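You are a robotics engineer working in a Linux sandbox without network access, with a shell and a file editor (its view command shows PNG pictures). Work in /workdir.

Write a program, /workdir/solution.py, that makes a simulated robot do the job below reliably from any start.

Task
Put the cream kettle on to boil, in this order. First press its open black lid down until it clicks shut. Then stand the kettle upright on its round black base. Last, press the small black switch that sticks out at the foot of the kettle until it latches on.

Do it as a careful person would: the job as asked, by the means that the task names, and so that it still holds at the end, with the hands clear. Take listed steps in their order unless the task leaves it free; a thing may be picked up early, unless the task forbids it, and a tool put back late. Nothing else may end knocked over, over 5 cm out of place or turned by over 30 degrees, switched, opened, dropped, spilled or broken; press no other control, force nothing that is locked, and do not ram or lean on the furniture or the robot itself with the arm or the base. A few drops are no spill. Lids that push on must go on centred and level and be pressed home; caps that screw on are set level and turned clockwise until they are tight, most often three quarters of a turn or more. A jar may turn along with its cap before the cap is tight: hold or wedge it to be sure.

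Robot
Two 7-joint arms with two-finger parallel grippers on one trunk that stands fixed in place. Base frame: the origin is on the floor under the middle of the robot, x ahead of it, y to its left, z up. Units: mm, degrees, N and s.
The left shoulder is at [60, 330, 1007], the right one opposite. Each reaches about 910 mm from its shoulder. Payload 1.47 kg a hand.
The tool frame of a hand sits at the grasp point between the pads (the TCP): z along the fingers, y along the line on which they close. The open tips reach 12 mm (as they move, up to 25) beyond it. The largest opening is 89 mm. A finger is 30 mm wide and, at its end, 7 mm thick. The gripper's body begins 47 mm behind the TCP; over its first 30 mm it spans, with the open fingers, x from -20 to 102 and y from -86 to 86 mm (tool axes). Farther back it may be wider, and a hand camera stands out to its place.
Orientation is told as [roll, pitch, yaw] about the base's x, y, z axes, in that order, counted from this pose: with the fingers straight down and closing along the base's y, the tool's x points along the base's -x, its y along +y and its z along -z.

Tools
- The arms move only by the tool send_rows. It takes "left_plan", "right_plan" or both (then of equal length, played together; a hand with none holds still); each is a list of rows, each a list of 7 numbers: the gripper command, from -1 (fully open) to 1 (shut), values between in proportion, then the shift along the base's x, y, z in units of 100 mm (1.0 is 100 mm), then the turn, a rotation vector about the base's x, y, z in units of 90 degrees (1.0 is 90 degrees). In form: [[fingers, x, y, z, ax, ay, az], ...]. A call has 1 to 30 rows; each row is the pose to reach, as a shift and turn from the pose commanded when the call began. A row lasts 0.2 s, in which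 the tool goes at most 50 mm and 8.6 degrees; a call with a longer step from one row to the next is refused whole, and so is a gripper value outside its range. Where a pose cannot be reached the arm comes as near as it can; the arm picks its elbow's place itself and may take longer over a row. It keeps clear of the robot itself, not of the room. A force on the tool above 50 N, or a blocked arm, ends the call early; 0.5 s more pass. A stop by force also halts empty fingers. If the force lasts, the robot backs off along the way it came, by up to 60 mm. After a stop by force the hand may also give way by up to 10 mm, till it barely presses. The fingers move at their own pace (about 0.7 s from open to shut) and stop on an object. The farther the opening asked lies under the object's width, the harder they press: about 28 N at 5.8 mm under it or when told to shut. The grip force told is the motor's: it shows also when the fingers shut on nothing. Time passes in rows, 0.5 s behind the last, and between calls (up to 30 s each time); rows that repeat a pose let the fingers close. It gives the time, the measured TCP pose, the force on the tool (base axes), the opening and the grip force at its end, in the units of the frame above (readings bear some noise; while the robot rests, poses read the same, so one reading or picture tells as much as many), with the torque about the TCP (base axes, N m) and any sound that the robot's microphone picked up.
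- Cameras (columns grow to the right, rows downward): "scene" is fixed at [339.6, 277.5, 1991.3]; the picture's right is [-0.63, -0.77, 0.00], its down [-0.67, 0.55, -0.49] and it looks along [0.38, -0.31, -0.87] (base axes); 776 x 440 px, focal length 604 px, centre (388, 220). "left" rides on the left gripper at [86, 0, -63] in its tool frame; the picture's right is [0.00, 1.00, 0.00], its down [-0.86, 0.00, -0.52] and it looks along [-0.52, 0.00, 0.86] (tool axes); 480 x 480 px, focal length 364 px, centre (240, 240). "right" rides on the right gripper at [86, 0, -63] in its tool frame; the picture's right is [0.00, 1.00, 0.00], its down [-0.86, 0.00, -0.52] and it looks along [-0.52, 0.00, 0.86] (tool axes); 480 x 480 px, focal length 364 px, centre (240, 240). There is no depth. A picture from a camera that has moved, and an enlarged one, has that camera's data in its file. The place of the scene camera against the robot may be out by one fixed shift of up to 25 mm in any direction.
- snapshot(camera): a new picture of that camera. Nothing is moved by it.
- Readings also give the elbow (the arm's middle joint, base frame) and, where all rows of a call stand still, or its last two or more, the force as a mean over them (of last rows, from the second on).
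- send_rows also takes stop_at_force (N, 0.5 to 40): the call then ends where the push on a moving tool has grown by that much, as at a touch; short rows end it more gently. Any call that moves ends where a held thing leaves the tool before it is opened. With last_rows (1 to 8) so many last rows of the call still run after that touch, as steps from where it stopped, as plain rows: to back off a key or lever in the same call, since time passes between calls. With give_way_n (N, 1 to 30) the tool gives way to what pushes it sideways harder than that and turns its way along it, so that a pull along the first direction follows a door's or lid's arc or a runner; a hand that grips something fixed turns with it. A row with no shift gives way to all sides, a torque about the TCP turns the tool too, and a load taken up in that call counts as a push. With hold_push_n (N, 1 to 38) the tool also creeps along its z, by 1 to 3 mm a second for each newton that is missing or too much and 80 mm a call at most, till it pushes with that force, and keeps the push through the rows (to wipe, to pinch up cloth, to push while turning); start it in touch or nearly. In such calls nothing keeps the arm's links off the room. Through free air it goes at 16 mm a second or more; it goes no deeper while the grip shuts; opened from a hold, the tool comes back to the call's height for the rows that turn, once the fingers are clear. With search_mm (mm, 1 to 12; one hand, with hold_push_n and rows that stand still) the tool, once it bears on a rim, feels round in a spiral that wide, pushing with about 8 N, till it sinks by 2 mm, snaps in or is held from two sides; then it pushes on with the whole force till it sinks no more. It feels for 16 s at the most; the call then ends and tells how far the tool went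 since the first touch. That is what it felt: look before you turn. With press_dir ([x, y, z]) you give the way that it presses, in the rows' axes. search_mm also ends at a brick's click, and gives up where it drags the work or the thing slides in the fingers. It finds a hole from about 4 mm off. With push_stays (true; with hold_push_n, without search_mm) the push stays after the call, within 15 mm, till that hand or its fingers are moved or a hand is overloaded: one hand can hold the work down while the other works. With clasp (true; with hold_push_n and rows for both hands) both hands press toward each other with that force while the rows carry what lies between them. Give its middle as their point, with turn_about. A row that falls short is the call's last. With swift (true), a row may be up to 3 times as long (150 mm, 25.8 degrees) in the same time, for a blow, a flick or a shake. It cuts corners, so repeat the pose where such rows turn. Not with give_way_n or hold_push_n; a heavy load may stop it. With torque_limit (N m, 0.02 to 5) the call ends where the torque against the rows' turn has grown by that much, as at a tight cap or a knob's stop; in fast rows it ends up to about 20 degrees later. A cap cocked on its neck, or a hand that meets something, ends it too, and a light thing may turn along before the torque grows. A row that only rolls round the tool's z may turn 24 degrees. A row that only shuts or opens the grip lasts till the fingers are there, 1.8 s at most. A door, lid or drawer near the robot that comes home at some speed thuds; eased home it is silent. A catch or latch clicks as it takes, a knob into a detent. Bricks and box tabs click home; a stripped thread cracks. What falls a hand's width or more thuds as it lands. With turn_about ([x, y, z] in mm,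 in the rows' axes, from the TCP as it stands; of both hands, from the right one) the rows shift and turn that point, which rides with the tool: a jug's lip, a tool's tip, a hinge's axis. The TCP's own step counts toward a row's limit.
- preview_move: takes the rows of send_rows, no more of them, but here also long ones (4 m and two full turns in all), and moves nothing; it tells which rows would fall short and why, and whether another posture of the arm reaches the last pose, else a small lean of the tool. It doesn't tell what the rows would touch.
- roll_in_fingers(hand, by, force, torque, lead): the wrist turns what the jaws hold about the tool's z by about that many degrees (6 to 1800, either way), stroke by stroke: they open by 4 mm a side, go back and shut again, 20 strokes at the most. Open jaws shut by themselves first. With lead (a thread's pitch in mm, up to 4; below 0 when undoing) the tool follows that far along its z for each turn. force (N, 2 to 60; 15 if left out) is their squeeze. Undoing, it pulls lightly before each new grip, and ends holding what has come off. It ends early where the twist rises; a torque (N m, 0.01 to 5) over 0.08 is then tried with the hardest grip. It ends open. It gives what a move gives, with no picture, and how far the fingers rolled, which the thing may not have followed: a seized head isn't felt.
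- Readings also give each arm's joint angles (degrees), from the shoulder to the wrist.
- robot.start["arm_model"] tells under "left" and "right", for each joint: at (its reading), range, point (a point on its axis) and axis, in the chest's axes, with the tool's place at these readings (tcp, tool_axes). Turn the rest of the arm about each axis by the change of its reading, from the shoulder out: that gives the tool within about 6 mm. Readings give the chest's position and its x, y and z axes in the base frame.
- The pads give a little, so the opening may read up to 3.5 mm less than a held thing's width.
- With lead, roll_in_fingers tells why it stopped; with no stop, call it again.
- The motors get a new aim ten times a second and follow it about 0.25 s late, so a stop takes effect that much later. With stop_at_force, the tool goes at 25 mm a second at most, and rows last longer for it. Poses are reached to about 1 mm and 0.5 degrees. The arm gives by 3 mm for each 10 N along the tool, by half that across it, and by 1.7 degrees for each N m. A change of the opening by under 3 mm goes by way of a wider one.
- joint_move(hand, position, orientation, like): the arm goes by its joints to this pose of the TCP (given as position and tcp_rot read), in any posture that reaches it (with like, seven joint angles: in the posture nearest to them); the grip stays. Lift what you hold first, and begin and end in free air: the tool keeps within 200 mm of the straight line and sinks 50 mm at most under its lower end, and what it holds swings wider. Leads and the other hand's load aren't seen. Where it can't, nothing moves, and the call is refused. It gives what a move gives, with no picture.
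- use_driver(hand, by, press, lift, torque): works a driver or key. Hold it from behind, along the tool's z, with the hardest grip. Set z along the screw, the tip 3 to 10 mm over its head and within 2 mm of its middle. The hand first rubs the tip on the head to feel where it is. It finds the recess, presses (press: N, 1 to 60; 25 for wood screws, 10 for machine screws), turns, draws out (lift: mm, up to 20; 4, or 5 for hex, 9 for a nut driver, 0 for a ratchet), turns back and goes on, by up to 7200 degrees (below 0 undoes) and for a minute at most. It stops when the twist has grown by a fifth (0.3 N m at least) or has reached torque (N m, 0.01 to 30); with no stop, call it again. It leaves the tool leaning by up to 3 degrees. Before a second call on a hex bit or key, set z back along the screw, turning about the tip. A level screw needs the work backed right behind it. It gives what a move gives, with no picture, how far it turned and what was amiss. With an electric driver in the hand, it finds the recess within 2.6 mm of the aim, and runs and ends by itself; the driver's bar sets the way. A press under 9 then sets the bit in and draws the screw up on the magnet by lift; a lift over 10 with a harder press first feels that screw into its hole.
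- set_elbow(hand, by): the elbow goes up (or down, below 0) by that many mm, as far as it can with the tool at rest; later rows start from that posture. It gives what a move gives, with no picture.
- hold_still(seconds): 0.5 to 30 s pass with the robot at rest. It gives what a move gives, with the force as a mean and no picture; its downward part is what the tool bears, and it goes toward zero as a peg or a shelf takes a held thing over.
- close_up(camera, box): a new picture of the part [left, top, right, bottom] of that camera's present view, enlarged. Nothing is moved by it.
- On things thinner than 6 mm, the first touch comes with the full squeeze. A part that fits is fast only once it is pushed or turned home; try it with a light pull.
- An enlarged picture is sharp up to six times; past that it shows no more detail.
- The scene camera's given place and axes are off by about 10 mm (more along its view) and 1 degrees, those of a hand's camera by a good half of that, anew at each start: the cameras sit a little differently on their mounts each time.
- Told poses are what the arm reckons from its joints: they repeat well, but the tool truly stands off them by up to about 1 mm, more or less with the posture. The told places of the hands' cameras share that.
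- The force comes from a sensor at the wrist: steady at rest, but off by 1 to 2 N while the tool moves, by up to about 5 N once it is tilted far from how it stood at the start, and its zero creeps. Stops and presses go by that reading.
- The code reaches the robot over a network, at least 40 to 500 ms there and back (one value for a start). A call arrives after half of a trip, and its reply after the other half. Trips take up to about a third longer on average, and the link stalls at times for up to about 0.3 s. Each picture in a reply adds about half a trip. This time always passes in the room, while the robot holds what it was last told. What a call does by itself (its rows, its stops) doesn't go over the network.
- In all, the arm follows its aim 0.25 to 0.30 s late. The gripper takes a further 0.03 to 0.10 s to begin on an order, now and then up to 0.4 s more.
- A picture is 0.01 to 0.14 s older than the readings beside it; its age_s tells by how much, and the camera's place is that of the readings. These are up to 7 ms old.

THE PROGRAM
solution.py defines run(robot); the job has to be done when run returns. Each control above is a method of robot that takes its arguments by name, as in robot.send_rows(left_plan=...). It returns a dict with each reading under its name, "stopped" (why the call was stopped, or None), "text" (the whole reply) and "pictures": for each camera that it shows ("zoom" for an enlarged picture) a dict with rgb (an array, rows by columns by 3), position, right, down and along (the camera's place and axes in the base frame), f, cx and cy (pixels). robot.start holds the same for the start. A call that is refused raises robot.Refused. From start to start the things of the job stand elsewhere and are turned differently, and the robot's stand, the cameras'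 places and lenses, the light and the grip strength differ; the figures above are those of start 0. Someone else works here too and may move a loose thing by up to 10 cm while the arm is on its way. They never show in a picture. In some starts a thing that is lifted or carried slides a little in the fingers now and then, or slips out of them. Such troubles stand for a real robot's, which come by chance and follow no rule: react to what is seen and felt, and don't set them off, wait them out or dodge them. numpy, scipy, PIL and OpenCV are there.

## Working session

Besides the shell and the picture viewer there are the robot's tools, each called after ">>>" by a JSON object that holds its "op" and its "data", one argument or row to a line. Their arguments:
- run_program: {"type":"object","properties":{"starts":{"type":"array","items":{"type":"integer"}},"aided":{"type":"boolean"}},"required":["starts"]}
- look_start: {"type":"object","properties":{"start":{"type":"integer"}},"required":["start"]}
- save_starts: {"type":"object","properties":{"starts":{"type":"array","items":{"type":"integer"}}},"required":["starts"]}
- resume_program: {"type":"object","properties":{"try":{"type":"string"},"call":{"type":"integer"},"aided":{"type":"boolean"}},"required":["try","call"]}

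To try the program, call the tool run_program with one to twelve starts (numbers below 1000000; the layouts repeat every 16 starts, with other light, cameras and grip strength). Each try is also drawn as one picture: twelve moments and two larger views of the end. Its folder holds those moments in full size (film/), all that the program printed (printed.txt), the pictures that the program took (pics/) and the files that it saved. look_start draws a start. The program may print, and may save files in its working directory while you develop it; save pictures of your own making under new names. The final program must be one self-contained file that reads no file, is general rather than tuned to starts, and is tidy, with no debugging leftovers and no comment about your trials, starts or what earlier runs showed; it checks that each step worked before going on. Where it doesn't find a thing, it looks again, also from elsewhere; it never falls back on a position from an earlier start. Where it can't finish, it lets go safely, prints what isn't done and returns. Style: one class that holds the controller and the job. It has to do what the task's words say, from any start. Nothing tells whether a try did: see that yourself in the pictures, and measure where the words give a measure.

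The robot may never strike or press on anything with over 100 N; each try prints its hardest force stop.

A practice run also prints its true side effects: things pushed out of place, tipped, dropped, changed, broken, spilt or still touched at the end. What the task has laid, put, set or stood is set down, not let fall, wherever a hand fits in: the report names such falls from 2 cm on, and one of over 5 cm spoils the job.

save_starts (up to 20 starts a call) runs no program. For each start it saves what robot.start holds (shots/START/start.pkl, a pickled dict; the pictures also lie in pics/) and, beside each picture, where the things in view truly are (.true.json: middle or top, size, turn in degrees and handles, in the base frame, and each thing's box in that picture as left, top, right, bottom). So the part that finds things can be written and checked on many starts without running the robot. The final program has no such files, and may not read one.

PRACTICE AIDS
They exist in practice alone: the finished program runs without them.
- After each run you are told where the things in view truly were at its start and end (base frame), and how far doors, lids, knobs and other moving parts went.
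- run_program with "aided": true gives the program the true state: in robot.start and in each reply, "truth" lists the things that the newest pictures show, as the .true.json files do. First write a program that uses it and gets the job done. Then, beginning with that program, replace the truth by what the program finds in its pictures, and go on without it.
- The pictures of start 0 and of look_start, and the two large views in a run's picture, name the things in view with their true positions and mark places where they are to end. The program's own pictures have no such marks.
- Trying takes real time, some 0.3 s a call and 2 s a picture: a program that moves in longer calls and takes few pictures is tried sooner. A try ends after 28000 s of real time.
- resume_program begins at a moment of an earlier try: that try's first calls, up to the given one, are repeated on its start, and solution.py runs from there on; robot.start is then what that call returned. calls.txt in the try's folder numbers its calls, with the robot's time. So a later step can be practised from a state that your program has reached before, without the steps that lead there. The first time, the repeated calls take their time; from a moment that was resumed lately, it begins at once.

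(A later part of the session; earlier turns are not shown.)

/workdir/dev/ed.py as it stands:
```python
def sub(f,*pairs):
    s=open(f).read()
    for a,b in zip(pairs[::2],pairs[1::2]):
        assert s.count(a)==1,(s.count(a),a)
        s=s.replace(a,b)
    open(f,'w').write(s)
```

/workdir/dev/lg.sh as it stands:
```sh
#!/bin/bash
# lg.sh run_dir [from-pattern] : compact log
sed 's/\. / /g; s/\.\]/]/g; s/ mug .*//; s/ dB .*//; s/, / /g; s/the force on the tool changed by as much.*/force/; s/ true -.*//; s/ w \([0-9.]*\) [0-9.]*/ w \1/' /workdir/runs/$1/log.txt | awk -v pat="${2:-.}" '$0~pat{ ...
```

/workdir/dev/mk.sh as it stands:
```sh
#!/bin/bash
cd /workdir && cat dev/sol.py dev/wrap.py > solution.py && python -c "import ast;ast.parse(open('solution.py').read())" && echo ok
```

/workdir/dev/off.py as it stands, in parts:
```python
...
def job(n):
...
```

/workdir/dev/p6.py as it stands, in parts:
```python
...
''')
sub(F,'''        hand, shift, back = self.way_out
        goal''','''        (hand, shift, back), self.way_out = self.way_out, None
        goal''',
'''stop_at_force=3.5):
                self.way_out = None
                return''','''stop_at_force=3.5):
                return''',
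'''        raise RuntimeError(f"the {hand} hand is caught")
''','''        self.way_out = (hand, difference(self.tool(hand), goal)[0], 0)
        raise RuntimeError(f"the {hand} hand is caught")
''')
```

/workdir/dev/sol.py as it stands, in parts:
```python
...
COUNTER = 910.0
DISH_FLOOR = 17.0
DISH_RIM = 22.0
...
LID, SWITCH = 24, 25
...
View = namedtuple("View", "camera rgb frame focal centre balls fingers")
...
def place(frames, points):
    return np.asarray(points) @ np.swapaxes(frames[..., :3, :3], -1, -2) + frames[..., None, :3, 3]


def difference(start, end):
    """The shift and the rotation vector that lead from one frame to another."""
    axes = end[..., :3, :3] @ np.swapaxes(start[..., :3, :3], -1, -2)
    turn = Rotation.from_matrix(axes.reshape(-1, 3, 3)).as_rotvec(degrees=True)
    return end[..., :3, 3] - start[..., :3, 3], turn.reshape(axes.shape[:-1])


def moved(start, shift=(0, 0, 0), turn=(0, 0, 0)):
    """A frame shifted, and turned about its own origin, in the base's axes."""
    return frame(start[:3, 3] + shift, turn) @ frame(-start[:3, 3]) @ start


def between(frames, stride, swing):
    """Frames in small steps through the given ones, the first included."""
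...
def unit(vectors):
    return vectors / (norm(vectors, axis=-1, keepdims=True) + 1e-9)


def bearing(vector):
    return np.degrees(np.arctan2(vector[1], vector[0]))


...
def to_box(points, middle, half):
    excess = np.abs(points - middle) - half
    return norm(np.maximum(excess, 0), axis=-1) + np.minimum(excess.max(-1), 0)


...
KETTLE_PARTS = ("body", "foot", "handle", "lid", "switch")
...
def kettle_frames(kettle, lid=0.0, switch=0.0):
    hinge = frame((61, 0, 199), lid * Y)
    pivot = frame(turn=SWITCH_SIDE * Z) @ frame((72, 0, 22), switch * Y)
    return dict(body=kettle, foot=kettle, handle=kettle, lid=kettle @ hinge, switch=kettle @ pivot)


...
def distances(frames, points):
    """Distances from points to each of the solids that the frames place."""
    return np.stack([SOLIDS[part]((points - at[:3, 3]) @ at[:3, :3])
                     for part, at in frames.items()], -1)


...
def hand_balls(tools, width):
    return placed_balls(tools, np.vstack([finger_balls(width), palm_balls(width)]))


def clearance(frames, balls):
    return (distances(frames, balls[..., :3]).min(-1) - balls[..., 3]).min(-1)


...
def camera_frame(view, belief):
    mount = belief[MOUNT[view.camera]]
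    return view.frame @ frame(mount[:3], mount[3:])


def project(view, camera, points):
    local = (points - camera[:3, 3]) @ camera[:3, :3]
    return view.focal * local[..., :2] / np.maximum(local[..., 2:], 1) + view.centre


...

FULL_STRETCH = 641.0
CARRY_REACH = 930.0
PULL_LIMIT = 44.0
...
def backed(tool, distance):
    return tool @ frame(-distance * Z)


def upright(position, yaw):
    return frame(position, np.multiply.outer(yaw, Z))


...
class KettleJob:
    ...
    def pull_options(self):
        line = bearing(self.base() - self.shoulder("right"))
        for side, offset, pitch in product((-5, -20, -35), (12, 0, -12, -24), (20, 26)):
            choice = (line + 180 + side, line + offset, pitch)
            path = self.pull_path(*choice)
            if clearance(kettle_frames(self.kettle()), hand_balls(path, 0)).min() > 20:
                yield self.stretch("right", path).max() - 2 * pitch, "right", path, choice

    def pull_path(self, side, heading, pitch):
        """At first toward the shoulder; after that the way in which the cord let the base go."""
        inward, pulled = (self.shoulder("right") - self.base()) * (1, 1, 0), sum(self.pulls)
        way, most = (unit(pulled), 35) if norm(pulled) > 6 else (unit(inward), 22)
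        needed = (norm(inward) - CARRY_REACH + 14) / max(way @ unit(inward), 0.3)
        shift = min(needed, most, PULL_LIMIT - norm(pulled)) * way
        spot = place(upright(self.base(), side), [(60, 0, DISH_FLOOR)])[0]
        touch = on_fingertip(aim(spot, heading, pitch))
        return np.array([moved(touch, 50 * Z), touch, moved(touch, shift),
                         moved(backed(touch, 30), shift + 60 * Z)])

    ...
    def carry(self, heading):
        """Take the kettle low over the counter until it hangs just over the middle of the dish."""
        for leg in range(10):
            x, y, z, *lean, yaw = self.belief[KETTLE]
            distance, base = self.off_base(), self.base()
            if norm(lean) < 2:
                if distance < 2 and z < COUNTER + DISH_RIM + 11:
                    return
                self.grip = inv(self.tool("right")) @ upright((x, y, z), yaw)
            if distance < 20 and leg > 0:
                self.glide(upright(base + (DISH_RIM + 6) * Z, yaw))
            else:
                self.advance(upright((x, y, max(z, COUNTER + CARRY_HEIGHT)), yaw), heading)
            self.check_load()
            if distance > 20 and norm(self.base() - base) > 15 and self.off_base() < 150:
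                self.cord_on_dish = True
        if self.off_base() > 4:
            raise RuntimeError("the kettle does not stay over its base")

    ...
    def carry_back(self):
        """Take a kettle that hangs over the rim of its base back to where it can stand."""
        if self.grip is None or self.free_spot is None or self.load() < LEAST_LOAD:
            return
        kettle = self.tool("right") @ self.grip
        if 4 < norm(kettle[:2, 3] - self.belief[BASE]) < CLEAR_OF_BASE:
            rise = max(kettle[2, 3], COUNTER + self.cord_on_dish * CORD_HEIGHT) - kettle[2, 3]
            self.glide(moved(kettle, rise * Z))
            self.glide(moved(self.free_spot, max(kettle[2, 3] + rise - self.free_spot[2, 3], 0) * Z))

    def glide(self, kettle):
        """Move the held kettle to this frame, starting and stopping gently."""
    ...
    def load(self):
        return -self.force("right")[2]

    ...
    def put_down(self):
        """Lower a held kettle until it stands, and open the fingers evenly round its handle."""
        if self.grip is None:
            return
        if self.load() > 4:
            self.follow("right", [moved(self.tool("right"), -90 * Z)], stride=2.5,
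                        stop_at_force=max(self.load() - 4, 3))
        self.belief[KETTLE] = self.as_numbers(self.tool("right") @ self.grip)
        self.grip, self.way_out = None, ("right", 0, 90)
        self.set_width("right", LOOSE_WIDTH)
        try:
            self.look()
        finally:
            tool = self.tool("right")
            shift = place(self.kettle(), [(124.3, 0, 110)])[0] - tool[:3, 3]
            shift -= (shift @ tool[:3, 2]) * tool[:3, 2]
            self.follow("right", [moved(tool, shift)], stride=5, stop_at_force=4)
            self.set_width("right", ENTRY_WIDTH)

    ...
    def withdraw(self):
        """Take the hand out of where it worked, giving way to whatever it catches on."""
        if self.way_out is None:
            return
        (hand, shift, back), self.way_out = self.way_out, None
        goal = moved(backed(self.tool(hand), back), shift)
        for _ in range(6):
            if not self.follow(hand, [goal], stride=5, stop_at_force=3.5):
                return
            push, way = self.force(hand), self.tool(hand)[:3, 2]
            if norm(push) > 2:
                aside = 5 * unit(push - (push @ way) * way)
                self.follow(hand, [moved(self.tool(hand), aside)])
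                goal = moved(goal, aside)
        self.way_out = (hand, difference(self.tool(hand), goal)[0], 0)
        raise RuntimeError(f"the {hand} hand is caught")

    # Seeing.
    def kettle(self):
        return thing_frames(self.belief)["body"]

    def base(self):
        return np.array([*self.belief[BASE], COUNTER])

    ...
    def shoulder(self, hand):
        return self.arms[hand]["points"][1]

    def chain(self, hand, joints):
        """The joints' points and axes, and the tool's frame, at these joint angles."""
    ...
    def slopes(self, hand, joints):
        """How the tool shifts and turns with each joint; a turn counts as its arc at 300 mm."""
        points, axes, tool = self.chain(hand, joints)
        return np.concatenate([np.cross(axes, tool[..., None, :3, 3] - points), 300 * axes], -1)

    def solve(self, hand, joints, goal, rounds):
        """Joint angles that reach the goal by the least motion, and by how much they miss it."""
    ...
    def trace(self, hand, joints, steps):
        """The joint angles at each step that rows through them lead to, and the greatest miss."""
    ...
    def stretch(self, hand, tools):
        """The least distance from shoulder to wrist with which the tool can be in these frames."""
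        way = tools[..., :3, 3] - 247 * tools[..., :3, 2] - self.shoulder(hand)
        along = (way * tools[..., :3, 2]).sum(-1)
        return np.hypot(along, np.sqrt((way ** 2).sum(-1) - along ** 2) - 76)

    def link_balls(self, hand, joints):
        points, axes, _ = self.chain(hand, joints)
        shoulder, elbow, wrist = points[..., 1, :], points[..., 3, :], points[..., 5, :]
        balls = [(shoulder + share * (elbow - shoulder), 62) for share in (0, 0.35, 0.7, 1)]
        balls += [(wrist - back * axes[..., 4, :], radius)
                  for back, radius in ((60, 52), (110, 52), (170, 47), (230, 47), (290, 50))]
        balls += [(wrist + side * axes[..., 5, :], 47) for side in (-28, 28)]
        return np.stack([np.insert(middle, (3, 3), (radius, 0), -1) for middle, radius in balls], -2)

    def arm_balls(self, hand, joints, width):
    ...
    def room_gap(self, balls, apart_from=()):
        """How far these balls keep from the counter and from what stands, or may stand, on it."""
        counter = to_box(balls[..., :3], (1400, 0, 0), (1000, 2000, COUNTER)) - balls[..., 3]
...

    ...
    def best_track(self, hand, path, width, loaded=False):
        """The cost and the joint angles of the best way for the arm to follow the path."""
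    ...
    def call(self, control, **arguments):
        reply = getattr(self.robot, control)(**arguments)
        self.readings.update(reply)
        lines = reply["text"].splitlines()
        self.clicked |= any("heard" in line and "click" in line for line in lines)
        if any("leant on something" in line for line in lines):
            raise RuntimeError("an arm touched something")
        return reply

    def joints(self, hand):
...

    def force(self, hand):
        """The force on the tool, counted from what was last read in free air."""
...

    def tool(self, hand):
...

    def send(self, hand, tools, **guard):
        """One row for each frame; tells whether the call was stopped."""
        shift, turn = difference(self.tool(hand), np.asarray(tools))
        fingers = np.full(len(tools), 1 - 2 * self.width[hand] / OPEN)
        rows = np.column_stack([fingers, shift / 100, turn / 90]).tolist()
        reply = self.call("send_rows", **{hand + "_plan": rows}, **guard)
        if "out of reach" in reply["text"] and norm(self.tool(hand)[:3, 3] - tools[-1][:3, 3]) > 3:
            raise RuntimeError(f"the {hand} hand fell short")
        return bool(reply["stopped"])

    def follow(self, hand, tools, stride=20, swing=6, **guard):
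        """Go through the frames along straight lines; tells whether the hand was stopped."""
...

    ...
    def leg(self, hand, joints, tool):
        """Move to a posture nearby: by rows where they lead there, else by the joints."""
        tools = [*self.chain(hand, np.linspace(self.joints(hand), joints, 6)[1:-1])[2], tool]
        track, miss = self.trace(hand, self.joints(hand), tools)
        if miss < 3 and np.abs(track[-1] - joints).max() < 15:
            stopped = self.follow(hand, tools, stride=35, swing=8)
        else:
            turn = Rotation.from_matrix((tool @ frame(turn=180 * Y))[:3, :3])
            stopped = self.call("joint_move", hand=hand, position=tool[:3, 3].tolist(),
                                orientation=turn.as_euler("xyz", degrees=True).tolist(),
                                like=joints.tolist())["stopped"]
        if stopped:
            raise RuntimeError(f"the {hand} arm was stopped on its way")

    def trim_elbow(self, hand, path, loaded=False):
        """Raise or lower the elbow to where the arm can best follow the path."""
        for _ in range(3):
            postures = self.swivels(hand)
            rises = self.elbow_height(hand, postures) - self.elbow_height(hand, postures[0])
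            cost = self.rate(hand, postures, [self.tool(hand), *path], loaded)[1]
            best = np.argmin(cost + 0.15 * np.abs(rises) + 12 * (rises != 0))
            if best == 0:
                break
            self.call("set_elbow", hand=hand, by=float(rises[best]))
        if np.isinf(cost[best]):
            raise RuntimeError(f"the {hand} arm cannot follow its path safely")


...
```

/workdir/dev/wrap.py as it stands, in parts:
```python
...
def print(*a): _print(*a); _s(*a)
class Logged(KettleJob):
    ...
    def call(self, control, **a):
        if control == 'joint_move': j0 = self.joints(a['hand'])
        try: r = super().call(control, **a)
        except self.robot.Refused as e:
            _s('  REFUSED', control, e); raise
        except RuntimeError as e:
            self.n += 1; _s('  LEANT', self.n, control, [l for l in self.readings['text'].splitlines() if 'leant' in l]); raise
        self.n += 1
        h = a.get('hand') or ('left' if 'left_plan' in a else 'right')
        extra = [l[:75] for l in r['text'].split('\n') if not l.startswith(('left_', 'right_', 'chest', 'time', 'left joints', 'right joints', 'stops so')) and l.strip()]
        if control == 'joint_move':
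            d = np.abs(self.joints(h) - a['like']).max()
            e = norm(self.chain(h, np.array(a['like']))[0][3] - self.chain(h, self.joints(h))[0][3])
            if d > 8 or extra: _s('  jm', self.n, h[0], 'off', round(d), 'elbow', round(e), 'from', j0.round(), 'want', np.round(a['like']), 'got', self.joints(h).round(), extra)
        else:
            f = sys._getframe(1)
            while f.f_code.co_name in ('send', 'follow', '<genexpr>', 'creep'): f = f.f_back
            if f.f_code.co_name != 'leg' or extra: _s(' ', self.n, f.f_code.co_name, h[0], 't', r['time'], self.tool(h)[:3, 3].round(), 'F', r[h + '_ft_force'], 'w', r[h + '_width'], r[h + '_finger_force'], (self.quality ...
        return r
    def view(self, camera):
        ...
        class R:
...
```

View /workdir/dev/t.png

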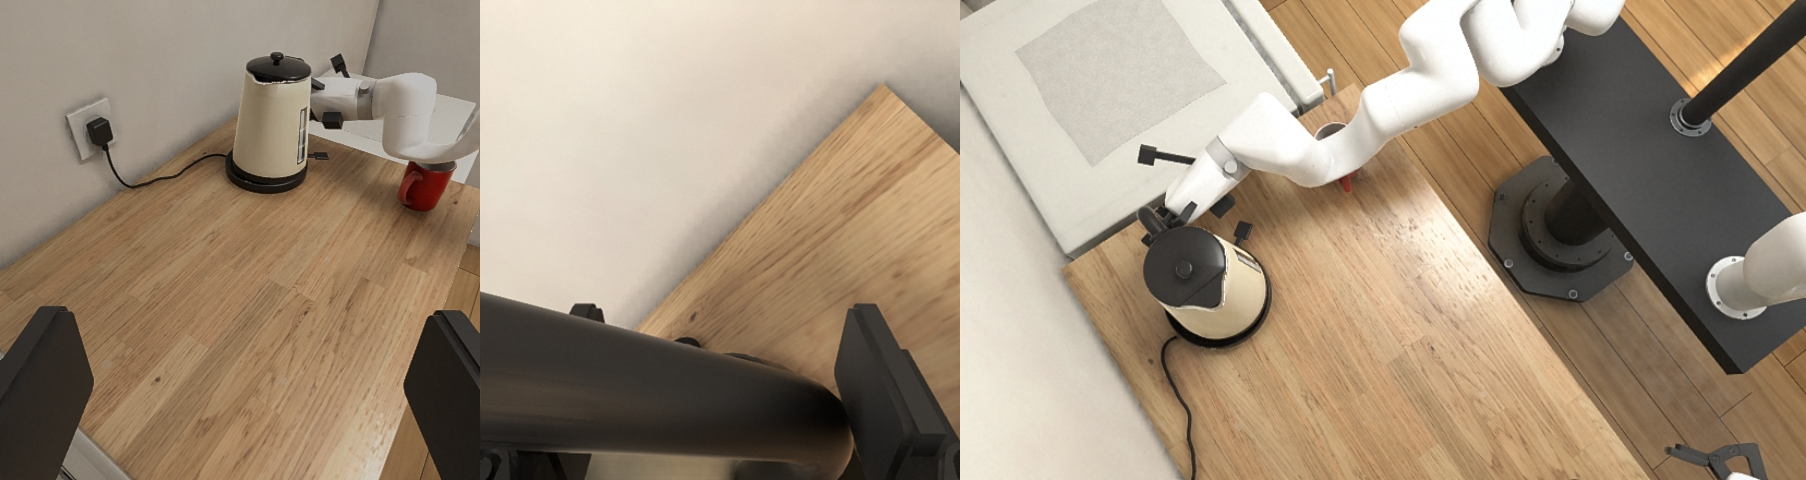

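```bash
cd /workdir/dev; cat > t.py <<'E'
from off import *
j=job(0)
q=np.array([27.7,58.8,-46.8,62.8,134.7,21.5,-46.2])
v,b,a,l=pickle.load(open('../runs/041_start1008/look_17.pkl','rb')); v=[View(*x) for x in v]
B=v[0].balls; B=B[len(B)//2:][:11]; w=(B[9,:3]+B[10,:3])/2; ax=unit(B[10,:3]-B[9,:3]); fa=unit(w-B[8,:3])
N=np.array([[*(w-back*fa+side*ax),r,0] for back,side,r in ((0,-42,43),(55,-45,40),(105,-38,36))])
print(distances({'mug':j.mug},N[:,:3])[:,0]-N[:,3])
ims=[]
for x,box in ((v[0],(300,30,480,230)),(v[2],(180,20,430,220))):
    c=camera_frame(x,a); im=cv2.resize(x.rgb,None,fx=3,fy=3)
    for S,col in ((B[3:],(0,160,0)),(N,(0,0,255))):
        for s in S: cv2.circle(im,tuple(int(3*u) for u in project(x,c,s[:3])),int(3*x.focal*s[3]/((s[:3]-c[:3,3])@c[:3,2])),col,1)
    ims.append(im[3*box[1]:3*box[3],3*box[0]:3*box[2]])
cv2.imwrite('t.png',np.hstack(ims)[...,::-1])
E
python t.py; grep -h -A1 " put_down .*stopped" ../runs/039*/log.txt | grep -v LOOK | cut -c1-75 | head -24
```

```text
[-0.37100196 13.51655372 38.85989837]
90 put_down r t 187.8 [880. -396. 1040.] F [0.6, 0.4, -8.9] w 58.5 9.5 gap 
91 set_width r t 190.7 [880. -398. 1036.] F [0.9, 1.2, -0.6] w 68.5 0.0
--
66 put_down r t 158.7 [876. -345. 1040.] F [-1.1, -0.8, -8.6] w 58.7 10.2 g
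67 set_width r t 161.7 [876. -347. 1037.] F [-0.4, 0.4, -0.7] w 68.3 0.1
--
110 put_down r t 244.9 [896. -238. 1048.] F [-0.5, -1.5, -7.8] w 57.3 5.6 g
111 set_width r t 247.2 [895. -237. 1049.] F [-0.1, 1.1, -0.9] w 68.1 0.0
--
110 put_down r t 179.3 [892. -131. 1047.] F [0.1, -1.3, -8.8] w 56.8 6.2 ga
111 set_width r t 180.7 [893. -130. 1048.] F [-0.3, -1.4, -2.7] w 67.2 0.0
--
126 put_down r t 258.3 [879. -308. 1039.] F [0.0, -0.4, -6.1] w 58.8 12.6 g
127 set_width r t 261.2 [879. -308. 1035.] F [0.0, 0.9, 0.0] w 67.6 0.1
--
81 put_down r t 173.9 [850. -222. 1039.] F [0.5, -0.7, -6.3] w 58.8 13.9 ga
82 set_width r t 176.8 [850. -222. 1035.] F [0.5, -0.3, -0.4] w 67.5 0.0
--
74 put_down r t 126.5 [823. -280. 1044.] F [0.5, 0.0, -4.9] w 58.5 10.3 gap
75 set_width r t 128.4 [823. -279. 1044.] F [0.5, 1.7, -1.5] w 68.0 0.0
--
90 put_down r t 188.2 [892. -396. 1040.] F [0.0, -2.9, -7.9] w 58.0 8.2 gap
91 set_width r t 191.1 [892. -396. 1036.] F [0.1, -1.1, -0.8] w 68.8 0.7
```

View /workdir/dev/t.png

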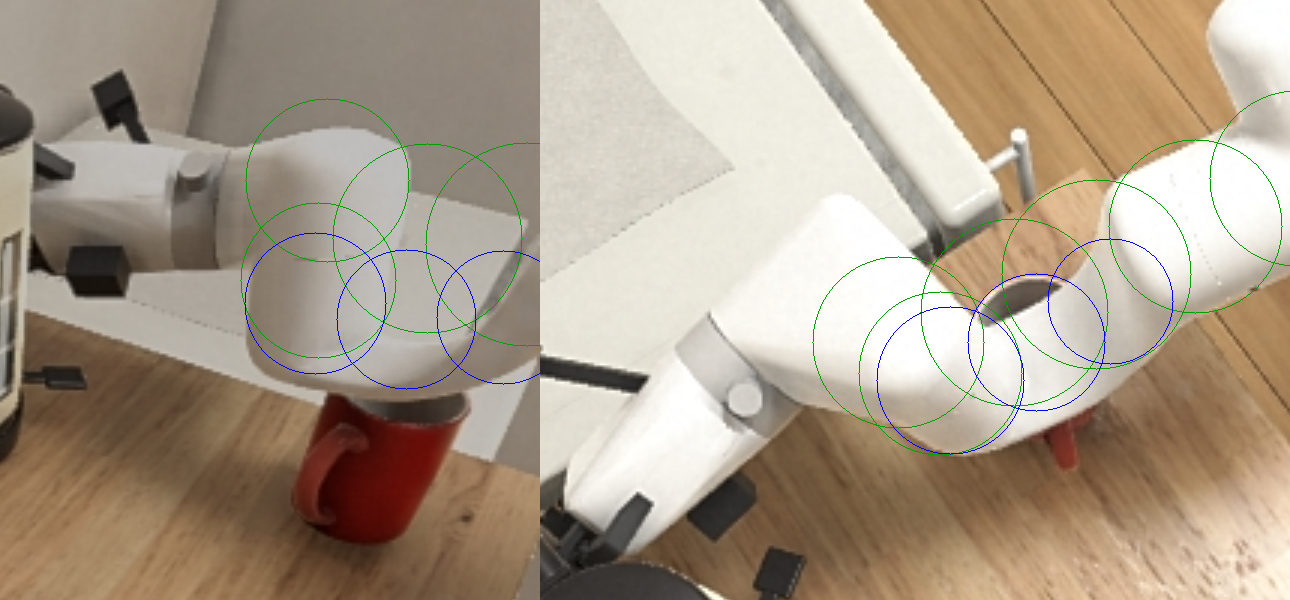

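```bash
cd /workdir/dev; cat > e.py <<'E'
from ed import sub
sub('sol.py',
'''        balls += [(wrist - back * axes[..., 4, :], radius)
                  for back, radius in ((60, 52), (110, 52), (170, 47), (230, 47), (290, 50))]
        balls += [(wrist + side * axes[..., 5, :], 47) for side in (-28, 28)]
        return np.stack([np.insert(middle, (3, 3), (radius, 0), -1) for middle, radius in balls], -2)
''','''        balls += [(wrist - back * axes[..., 4, :] + side * axes[..., 5, :], radius)
                  for back, side, radius in FOREARM]
        return np.stack([np.insert(spot, (3, 3), (radius, 0), -1) for spot, radius in balls], -2)
''',
'FULL_STRETCH = 641.0\n','''# Balls of the forearm: how far back from the wrist, how far along the wrist's axis, and radius.
FOREARM = [(0, 28, 47), (0, -43, 44), (50, -55, 40), (100, -45, 38), (60, 0, 45), (110, 0, 50),
           (170, 0, 47), (230, 0, 47), (290, 0, 50)]
FULL_STRETCH = 641.0
''',
'''        (hand, shift, back), self.way_out = self.way_out, None
        goal = moved(backed(self.tool(hand), back), shift)
        for _ in range(6):
            if not self.follow(hand, [goal], stride=5, stop_at_force=3.5):
                return
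            push, way = self.force(hand), self.tool(hand)[:3, 2]
            if norm(push) > 2:
                aside = 5 * unit(push - (push @ way) * way)
                self.follow(hand, [moved(self.tool(hand), aside)])
                goal = moved(goal, aside)
        self.way_out = (hand, difference(self.tool(hand), goal)[0], 0)
        raise RuntimeError(f"the {hand} hand is caught")
''','''        hand, shift, back = self.way_out
        goal = moved(backed(self.tool(hand), back), shift)
        for _ in range(6):
            try:
                stopped = self.follow(hand, [goal], stride=5, stop_at_force=3.5)
            finally:
                self.way_out = (hand, difference(self.tool(hand), goal)[0], 0)
            if not stopped:
                self.way_out = None
                return
            push, way = self.force(hand), self.tool(hand)[:3, 2]
            if norm(push) > 2:
                aside = 5 * unit(push - (push @ way) * way)
                self.follow(hand, [moved(self.tool(hand), aside)])
                goal = moved(goal, aside)
        raise RuntimeError(f"the {hand} hand is caught")
''',
'''        reply = getattr(self.robot, control)(**arguments)
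        self.readings.update(reply)
        lines = reply["text"].splitlines()
        self.clicked |= any("heard" in line and "click" in line for line in lines)
        if any("leant on something" in line for line in lines):
            raise RuntimeError("an arm touched something")
        return reply
''','''        """Use one of the robot's controls; tells whether it was stopped or an arm met something."""
        self.readings.update(getattr(self.robot, control)(**arguments))
        lines = self.readings["text"].splitlines()
        self.clicked |= any("heard" in line and "click" in line for line in lines)
        return bool(self.readings["stopped"]) or "leant on something" in self.readings["text"]
''',
'''        reply = self.call("send_rows", **{hand + "_plan": rows}, **guard)
        if "out of reach" in reply["text"] and norm(self.tool(hand)[:3, 3] - tools[-1][:3, 3]) > 3:
            raise RuntimeError(f"the {hand} hand fell short")
        return bool(reply["stopped"])
''','''        stopped = self.call("send_rows", **{hand + "_plan": rows}, **guard)
        miss = norm(difference(self.tool(hand), tools[-1])[0])
        if "out of reach" in self.readings["text"] and miss > 3 and not stopped:
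            raise RuntimeError(f"the {hand} hand fell short")
        return stopped
''',
'like=joints.tolist())["stopped"]','like=joints.tolist())',
'''            self.call("set_elbow", hand=hand, by=float(rises[best]))
''','''            if self.call("set_elbow", hand=hand, by=float(rises[best])):
                raise RuntimeError(f"the {hand} elbow met something")
''',
'''                self.glide(upright(base + (DISH_RIM + 6) * Z, yaw))
''','''                over, seat = upright(base + np.outer((DISH_RIM + 6, DISH_FLOOR - 4), Z), yaw)
                self.trim_elbow("right", [over, seat] @ inv(self.grip), loaded=True)
                self.glide(over)
''',
'''        if self.load() > 4:
            self.follow("right", [moved(self.tool("right"), -90 * Z)], stride=2.5,
                        stop_at_force=max(self.load() - 4, 3))
''','''        for _ in range(3):
            if self.load() > 4:
                self.follow("right", [moved(self.tool("right"), -90 * Z)], stride=2.5,
                            stop_at_force=max(self.load() - 4, 3))
                self.call("hold_still", seconds=0.5)
''',
'''            self.glide(moved(self.free_spot, max(kettle[2, 3] + rise - self.free_spot[2, 3], 0) * Z))
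''','''            rise = max(kettle[2, 3] + rise - self.free_spot[2, 3], 0)
            self.glide(moved(self.free_spot, rise * Z))
''')
sub('wrap.py','''        try: r = super().call(control, **a)
''','''        try: res = super().call(control, **a); r = self.readings
''','''a.get('by', ''), extra or '')
        return r''','''a.get('by', ''), extra or '')
        return res''',"('left' if 'left_plan' in a else 'right')","('left' if 'left_plan' in a else 'right')")
E
python e.py; (python off.py 3 8 0 1 2 4 5 6 > o1.txt & python off.py 7 9 10 11 12 13 14 15 > o2.txt; wait); cat o1.txt o2.txt | sed 's/ q \[[^]]*\] \[[^]]*\]//' | cut -c1-260
```

```text
3 [739 99 174] lid l | shove r [739 99 -116] | skew -75 p 28 h 4 str 570 gap 71 ag 58 tq 38.4 sw [59 41 15] gap 110 ag 80 5s
8 [633 119 -59] lid r | skew -75 p 28 h -7 str 566 gap 48 ag 56 tq 38.2 sw [-40 48 19] gap 91 ag 75 3s
0 [703 164 -54] lid l | skew -75 p 23 h 9 str 586 gap 25 ag 61 tq 45.9 sw [24 48 26] gap 47 ag 94 4s
1 [675 233 -130] lid l | skew -75 p 23 h -12 str 593 gap 76 ag 54 tq 44.8 sw [11 48 27] gap 46 ag 79 4s
2 [724 9 -135] lid r | skew -75 p 23 h -31 str 615 gap 54 ag 67 tq 45.1 sw [-16 34 116] gap 69 ag 78 4s
4 [760 250 -26] lid l | shove l [647 137 -26] | skew -82 p 23 h -34 str 612 gap 42 ag 58 tq 45.5 sw [-12 41 98] gap 69 ag 82 6s
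5 [661 -45 172] lid l | shove r [661 -45 -118] | skew -82 p 28 h -31 str 630 gap 60 ag 52 tq 47.5 sw [-9 41 105] gap 60 ag 81 7s
6 [738 233 -160] lid l | shove l [738 233 -90] | skew -75 p 23 h -9 str 572 gap 62 ag 75 tq 44.3 sw [6 41 101] gap 71 ag 69 7s
7 [790 120 -144] lid l | pull [172 -12 26] [-13 8] gap 36 ag 54 | shove r [790 120 -104] | skew -75 p 23 h -29 str 624 gap 64 ag 59 tq 46.2 sw [-6 34 116] gap 58 ag 78 8s
9 [765 149 -121] lid l | skew -75 p 23 h -16 str 557 gap 71 ag 77 tq 43.2 sw [-9 41 22] gap 70 ag 62 3s
10 [721 162 -121] lid r | skew -75 p 23 h -20 str 549 gap 61 ag 61 tq 45.5 sw [-21 41 47] gap 58 ag 84 5s
11 [766 121 -158] lid l | pull [174 14 26] [-19 -5] gap 28 ag 39 | shove r [766 121 -88] | skew -75 p 23 h -28 str 606 gap 58 ag 58 tq 44.0 sw [-5 41 127] gap 79 ag 80 9s
12 [636 64 -68] lid r | skew -75 p 28 h -20 str 610 gap 40 ag 58 tq 45.5 sw [-13 41 105] gap 65 ag 84 5s
13 [629 152 -102] lid r NOPULL NOPULL NOPULL NOPULL | shove r [629 152 -77] HARD | skew -68 p 18 h -18 str 636 gap 33 ag 45 tq 49.6 sw [-2 27 111] gap 40 ag 72 11s
14 [649 228 -28] lid l | shove l [649 228 -53] | skew -75 p 28 h 1 str 583 gap 40 ag 62 tq 42.0 sw [16 41 41] gap 52 ag 68 5s
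15 [638 182 -174] lid l | pull [174 14 26] [-19 -5] gap 28 ag 39 | shove r [638 182 -104] | skew -75 p 23 h -28 str 606 gap 66 ag 76 tq 43.8 sw [-5 41 126] gap 78 ag 80 9s
```

```bash
cd /workdir/dev; cat > e.py <<'E'
from ed import sub
sub('sol.py','''                self.call("hold_still", seconds=0.5)
''','')
E
python e.py; cat > t.py <<'E'
from off import *
np.set_printoptions(suppress=True,precision=0,linewidth=200)
j=job(13); j.belief[LID]=0; j.pulls=[np.zeros(3)]
line = bearing(j.base() - j.shoulder("right")); R=[]
for side, offset, pitch in product((-5, -20, -35), (24,12, 0, -12, -24,-36), (20, 26, 32)):
    ch=(line+180+side,line+offset,pitch); p=j.pull_path(*ch); st=j.stretch('right',p).max()
    if st>FULL_STRETCH: continue
    kg=clearance(kettle_frames(j.kettle()), hand_balls(p, 0)).min()
    steps=between(p,45,12); toward=bearing(steps[0,:3,3]-j.shoulder('right'))
    seeds=j.random.uniform((toward - 70, -20, -70, 50, -130, 0, -130),(toward + 70, 80, 70, 140, 130, 80, 130), (96, 7))
    q=j.solve('right',seeds,steps[0],30)[0]; tr,miss=j.trace('right',q,between(p,30,8)); ok=miss<2
    if not ok.any(): R.append((-99,side,offset,pitch,round(st))); continue
    gap=j.room_gap(j.link_balls('right',tr),KETTLE_PARTS).min(0); gap[~ok]=-99; b=gap.argmax()
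    R.append((round(gap[b]),side,offset,pitch,round(st),round(kg),round(np.linalg.svd(j.slopes('right', tr[:,b]), compute_uv=False)[..., -1].min()),tr[0,b]))
for r in sorted(R,key=lambda r:-r[0])[:14]: print(r)
E
python t.py; grep -h "PLAN pull" ../runs/03[6-9]*/log.txt | cut -c1-140
```

```text
(15, -5, -24, 20, 638, 19, 45, array([ 38.,  72., -50.,  44.,  -6.,  14.,  57.]))
(-1, -20, 0, 20, 631, 110, 28, array([ 39.,  75., -51.,  40.,  93.,  12., -45.]))
(-4, -20, -12, 26, 639, 60, 42, array([ 28.,  67., -22.,  42., -12.,  12.,  36.]))
(-4, -35, 0, 20, 639, 96, 23, array([-141.,  -82.,  113.,   34.,   98.,   17.,  -34.]))
(-5, -5, 0, 20, 627, 125, 32, array([ 40.,  75., -54.,  42., 101.,  14., -51.]))
(-5, -35, -12, 20, 640, 41, 40, array([ 31.,  71., -33.,  42., -11.,   6.,  45.]))
(-7, -20, -12, 20, 632, 55, 37, array([ 44.,  92., -97.,  40.,  99.,  23.,  -3.]))
(-10, -5, -12, 26, 635, 75, 48, array([ 25.,  64., -18.,  46., -18.,  10.,  38.]))
(-11, -5, -12, 20, 628, 70, 35, array([ 44.,  84., -75.,  43.,  84.,  15.,  -9.]))
(-12, -35, 12, 20, 639, 144, 27, array([ 32.,  74., -42.,  34., 100.,  21., -64.]))
(-14, -20, 12, 20, 631, 154, 38, array([ 33.,  70., -41.,  41., 105.,  23., -72.]))
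(-16, -20, 0, 26, 635, 111, 36, array([-141.,  -79.,  111.,   38.,   95.,   25.,  -31.]))
(-22, -5, 12, 20, 628, 167, 39, array([ 29.,  66., -29.,  43.,  98.,  20., -76.]))
(-22, -5, 0, 26, 632, 126, 38, array([ 38.,  74., -55.,  41.,  85.,  21., -36.]))
PLAN pull_base right [159. -10. 26.] [43. 83. -81. 39. 53. 29. 29.] [52. 85. -77. 56. 58. 20. 23.] gap 18 agil 38 tq 49.6
PLAN pull_base right [157. 12. 26.] [41. 77. -69. 47. 99. 25. -37.] [46. 75. -63. 57. 110. 20. -53.] gap 33 agil 47 tq 48.1
PLAN pull_base right [159. -10. 26.] [43. 83. -81. 39. 53. 29. 30.] [52. 85. -77. 56. 58. 20. 23.] gap 18 agil 38 tq 49.6
PLAN pull_base right [159. -10. 26.] [37. 67. -43. 46. -7. 21. 53.] [44. 67. -48. 61. -8. 11. 59.] gap 16 agil 47 tq 50.2
PLAN pull_base right [177. 5. 26.] [40. 84. -80. 35. 77. 25. 2.] [50. 83. -72. 51. 86. 17. -13.] gap 22 agil 33 tq 50.4
PLAN pull_base right [193. 6. 26.] [46. 80. -74. 46. 80. 22. -9.] [54. 81. -69. 56. 86. 15. -17.] gap 21 agil 46 tq 48.4
PLAN pull_base right [193. 18. 26.] [48. 69. -59. 56. 99. 21. -50.] [49. 71. -55. 58. 107. 17. -60.] gap 24 agil 50 tq 46.6
PLAN pull_base right [157. 12. 26.] [41. 77. -69. 47. 99. 25. -37.] [46. 75. -63. 57. 110. 20. -53.] gap 33 agil 47 tq 48.1
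PLAN pull_base right [187. 0. 26.] [43. 77. -69. 51. 79. 19. -13.] [47. 75. -62. 60. 88. 11. -27.] gap 27 agil 47 tq 47.2
PLAN pull_base right [177. 5. 26.] [40. 84. -80. 35. 77. 25. 2.] [49. 84. -73. 50. 85. 17. -13.] gap 24 agil 32 tq 50.5
PLAN pull_base right [193. 6. 26.] [45. 80. -73. 45. 78. 22. -8.] [53. 81. -69. 54. 83. 15. -14.] gap 23 agil 45 tq 48.6
PLAN pull_base right [194. 19. 26.] [48. 69. -59. 55. 99. 21. -49.] [49. 71. -55. 57. 107. 17. -59.] gap 27 agil 50 tq 46.8
```

```bash
cd /workdir/dev; cat > t.py <<'E'
from off import *
import cv2
np.set_printoptions(suppress=True,precision=0,linewidth=200)
j=job(13); j.belief[LID]=0
for q in ([40,84,-80,35,77,25,2],[46,80,-74,46,80,22,-9],[48,69,-59,56,99,21,-50]):
    q=np.array(q,float); t=j.chain('right',q)[2]; q2=j.trace('right',q,between([t,moved(t,-50*Z)],10,10))[0][-1]
    B=j.link_balls('right',q2); print(q2, 'mug',(distances({'mug':j.mug},B[:,:3])[:,0]-B[:,3])[3:],'counter',(to_box(B[:,:3],(1400,0,0),(1000,2000,COUNTER))-B[:,3])[3:]); 
print(B)
E
python t.py; ./lg.sh 039_start23005 "PLAN pull" 110 | head -22; ls ../runs/039_start23005/film; ls ../runs/039_start23005/pics | head -30 | xargs
```

```text
[ 40.  88. -78.  36.  79.  21.   2.] mug [173.  74.  12. -14.  21.  36.  49.  92. 129. 172.] counter [65. 32. 36. 45. 51. 40. 39. 48. 53. 62.]
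[ 46.  84. -71.  46.  82.  18. -11.] mug [196.  75.  12.  -3.  40.  47.  65. 110. 150. 193.] counter [88. 40. 31. 41. 52. 47. 49. 61. 71. 85.]
[ 47.  72. -56.  55. 106.  18. -57.] mug [215.  69.  17.  22.  62.  54.  79. 122. 164. 209.] counter [131.  83.  33.  41.  64.  80.  89. 108. 124. 144.]
[[  60. -330. 1007.   62.    0.]
 [ 140. -267. 1028.   62.    0.]
 [ 220. -203. 1049.   62.    0.]
 [ 288. -149. 1068.   62.    0.]
 [ 632.  -53. 1040.   47.    0.]
 [ 619.  -98.  987.   44.    0.]
 [ 569. -108.  991.   40.    0.]
 [ 523. -104. 1012.   38.    0.]
 [ 569.  -73. 1035.   45.    0.]
 [ 521.  -75. 1049.   50.    0.]
 [ 464.  -78. 1065.   47.    0.]
 [ 406.  -80. 1081.   47.    0.]
 [ 348.  -83. 1097.   50.    0.]]
PLAN pull_base right [177 5 26] [40 84 -80 35 77 25 2] [49 84 -73 50 85 17 -13] gap 24 agil 32 tq 50.5
LOOK 3 K [627.8 152.1 909.9 -0 0 -101.8] [-0.5 1.2] off 403.6 ag 0.95 0.97 0.84 0.93 0.95 fits 1
29 pull_base r t 66.2 [904 -48 969] F [0.2 0.0 0.1] w 0.0
30 pull_base r t 69.2 [904 -47 950] F [1.2 0.0 1.1] w 0.0 ['stopped in row 11 (right hand): force
31 pull_base r t 73.1 [882 -54 962] F [0.3 -0.1 0.1] w 0.0
32 withdraw r t 76.9 [855 -56 1035] F [0.4 -0.3 0.0] w 0.0
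LOOK 4 K [627.8 151.9 909.9 0 0 -101.8] [-0.6 1.3] off 392.0 ag 0.94 0.94 0.85 0.93 0.96 fits 1
PLAN pull_base right [193 6 26] [45 80 -73 45 78 22 -8] [53 81 -69 54 83 15 -14] gap 23 agil 45 tq 48.6
LOOK 5 K [627.7 152.2 909.9 -0 0 -101.8] [-0.5 1.2] off 392.1 ag 0.95 0.97 0.84 0.91 0.97 fits 1
40 pull_base r t 84.2 [896 -57 969] F [0.4 0.0 0.2] w 0.0
41 pull_base r t 86.6 [896 -56 956] F [0.7 0.2 2.2] w 0.0 ['stopped in row 10 (right hand): force
42 pull_base r t 91.1 [870 -37 968] F [0.2 -0.3 -0.5] w 0.0
43 withdraw r t 94.9 [843 -40 1041] F [0.2 -0.1 0.0] w 0.0
LOOK 6 K [627.9 152.1 909.9 0 0 -101.7] [-0.6 1.3] off 369.2 ag 0.94 0.94 0.83 0.93 0.96 fits 1
PLAN pull_base right [194 19 26] [48 69 -59 55 99 21 -49] [49 71 -55 57 107 17 -59] gap 27 agil 50 tq 46.8
LOOK 7 K [627.9 152.3 909.9 -0 0 -101.7] [-0.7 1.3] off 369.0 ag 0.94 0.97 0.79 0.93 0.96 fits 1
51 pull_base r t 102.1 [875 -51 970] F [0.4 -0.1 0.2] w 0.0
52 pull_base r t 105.2 [875 -51 950] F [0.8 -0.3 1.1] w 0.0 ['stopped in row 12 (right hand): force
53 pull_base r t 108.2 [866 -47 962] F [0.2 0.0 -0.3] w 0.0
54 withdraw r t 112.1 [842 -56 1036] F [0.4 -0.2 -0.3] w 0.0
LOOK 8 K [627.9 152 909.9 -0 0 -101.7] [-0.6 1.3] off 362.4 ag 0.94 0.97 0.79 0.93 0.96 fits 1
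PLAN bring_to_base right [-75 23 -16] [133 56 -93 132 36 3 68] [48 71 -68 58 27 19 80] gap 48 agil 60 tq 47.3
00_0s.png
01_30s.png
02_55s.png
03_69s.png
04_87s.png
05_105s.png
06_119s.png
07_138s.png
08_164s.png
09_176s.png
10_202s.png
11_220s.png
000_left.json 000_left.png 000_right.json 000_right.png 000_scene.json 000_scene.png 008_left.json 008_left.png 009_right.json 009_right.png 010_scene.json 010_scene.png 018_left.json 018_left.png 019_right.json 019_right.png 020_scene.json 020_scene.png 026_left.json 026_left.png 027_right.json 027_right.png 028_scene.json 028_scene.png 033_left.json 033_left.png 034_right.json 034_right.png 035_scene.json 035_scene.png
```

```bash
cd /workdir/dev; cat > t.py <<'E'
from off import *
np.set_printoptions(suppress=True,precision=0,linewidth=200)
j=job(13); j.belief[LID]=0; j.pulls=[np.zeros(3)]
line = bearing(j.base() - j.shoulder("right"))
for rad,h in ((72,19),(83,22)):
  R=[]
  for side, offset, pitch in product((10,-5, -20), (12, 0, -8,-16, -24,-32), (20, 26, 32,38)):
    sd=line+180+side; p=j.pull_path(sd,line+offset,pitch); p[:,:3,3]+=place(upright((0,0,0),sd),[(rad-60,0,h-17)])[0]; st=j.stretch('right',p).max()
    if st>FULL_STRETCH: continue
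    kg=clearance(kettle_frames(j.kettle()), hand_balls(p, 0)).min()
    steps=between(p,45,12); toward=bearing(steps[0,:3,3]-j.shoulder('right'))
    seeds=j.random.uniform((toward - 70, -20, -70, 50, -130, 0, -130),(toward + 70, 80, 70, 140, 130, 80, 130), (96, 7))
    q=j.solve('right',seeds,steps[0],30)[0]; tr,miss=j.trace('right',q,between(p,30,8)); ok=miss<2
    gap=j.room_gap(j.link_balls('right',tr),KETTLE_PARTS).min(0); gap[~ok]=-99; b=gap.argmax()
    R.append((round(gap[b]),side,offset,pitch,round(st),round(kg),round(np.linalg.svd(j.slopes('right', tr[:,b]), compute_uv=False)[..., -1].min()),tr[0,b]))
  print(rad)
  for r in sorted(R,key=lambda r:-r[0])[:8]: print(r)
E
python t.py
```

```text
72
(38, -20, -24, 26, 641, 8, 37, array([ 36.,  69., -40.,  41.,  -8.,  22.,  52.]))
(37, -5, -32, 20, 639, -11, 39, array([ 39.,  70., -46.,  42., -22.,  26.,  72.]))
(29, 10, -32, 20, 638, 5, 43, array([ 40.,  72., -54.,  44.,  -9.,  22.,  66.]))
(27, -20, -24, 20, 632, -1, 53, array([-139.,  -69.,  132.,   49.,  -14.,   14.,   64.]))
(22, -5, -24, 26, 635, 25, 49, array([ 38.,  67., -43.,  47.,  -4.,  19.,  49.]))
(15, -5, -16, 32, 637, 64, 45, array([ 29.,  63., -24.,  45.,  -6.,  20.,  32.]))
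(14, -20, 0, 20, 620, 106, 17, array([ 36.,  67., -31.,  46.,  82.,   4., -54.]))
(13, -5, 0, 20, 615, 124, 30, array([ 39.,  68., -42.,  48.,  98.,  10., -61.]))
83
(51, -5, -32, 26, 638, -5, 42, array([ 41.,  69., -49.,  44.,  -6.,  28.,  59.]))
(51, -20, -32, 20, 637, -34, 41, array([ 36.,  65., -29.,  42., -46.,  31.,  82.]))
(40, -20, -24, 26, 631, 2, 53, array([ 40.,  65., -42.,  50., -10.,  19.,  53.]))
(38, -5, -32, 20, 629, -15, 55, array([ 45.,  68., -53.,  51., -16.,  21.,  71.]))
(35, 10, -32, 26, 636, 16, 45, array([-139.,  -69.,  128.,   46.,    0.,   26.,   55.]))
(35, -5, -16, 38, 641, 76, 36, array([ 28.,  62., -20.,  41.,  -3.,  29.,  27.]))
(35, -5, -24, 32, 636, 34, 46, array([ 35.,  63., -33.,  46.,  -7.,  25.,  44.]))
(30, -20, 0, 20, 609, 102, 18, array([ 35.,  62., -22.,  51.,  81.,   0., -61.]))
```

View /workdir/runs/039_start23005/film/03_69s.png

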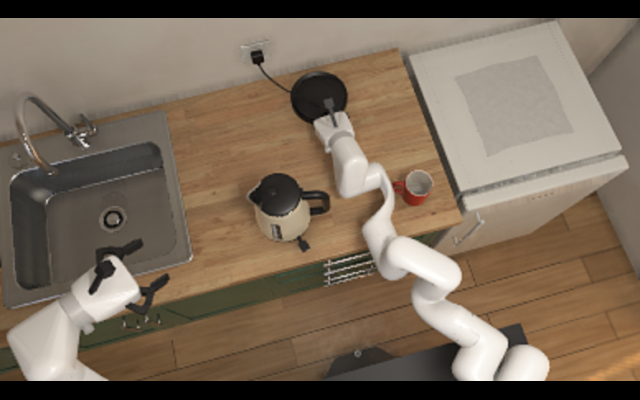

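```bash
cd /workdir/dev; cat > e.py <<'E'
from ed import sub
sub('sol.py','product((-5, -20, -35), (12, 0, -12, -24), (20, 26)):','product((5, -8, -20), range(-28, 13, 5), (24, 28, 32)):',
'[(60, 0, DISH_FLOOR)]','[(76, 0, DISH_FLOOR)]',
'''            if clearance(kettle_frames(self.kettle()), hand_balls(path, 0)).min() > 20:
                yield self.stretch("right", path).max() - 2 * pitch, "right", path, choice
''','''            if (clearance(kettle_frames(self.kettle()), hand_balls(path, 0)).min() > 20
                    and self.stretch("right", path).max() < FULL_STRETCH - 4):
                effort = self.best_track("right", path, 0)[0]
                yield effort + 0.3 * abs(offset - side), "right", path, choice
''')
E
python e.py; (python off.py 13 11 > o1.txt & python off.py 7 15 > o2.txt; wait); cat o1.txt o2.txt | sed 's/ q \[[^]]*\] \[[^]]*\]//' | cut -c1-260
```

```text
13 [629 152 -102] lid r | pull [189 -6 28] [-12 8] gap 25 ag 50 | pull [203 -5 32] [-25 16] gap 32 ag 54 | skew -75 p 23 h -23 str 628 gap 69 ag 54 tq 46.9 sw [0 34 122] gap 66 ag 76 17s
11 [766 121 -158] lid l | pull [174 -9 32] [-19 -5] gap 57 ag 61 | shove r [766 121 -103] | skew -75 p 23 h -28 str 606 gap 69 ag 71 tq 43.7 sw [-5 41 127] gap 79 ag 80 15s
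7 [790 120 -144] lid l | pull [172 -16 28] [-13 8] gap 49 ag 59 | shove r [790 120 -104] | skew -75 p 23 h -29 str 624 gap 64 ag 59 tq 46.2 sw [-6 34 116] gap 58 ag 79 15s
15 [638 182 -174] lid l | pull [174 -9 32] [-19 -5] gap 56 ag 61 | shove r [638 182 -104] | skew -75 p 23 h -28 str 606 gap 67 ag 73 tq 43.7 sw [-5 41 126] gap 79 ag 80 16s
```

```bash
cd /workdir/dev; ./mk.sh; python -c "
for n in (27005,28007,29003,30015,31008,32001): print(n%16,end=' ')"
```

```text
ok
13 7 11 15 0 1 
```

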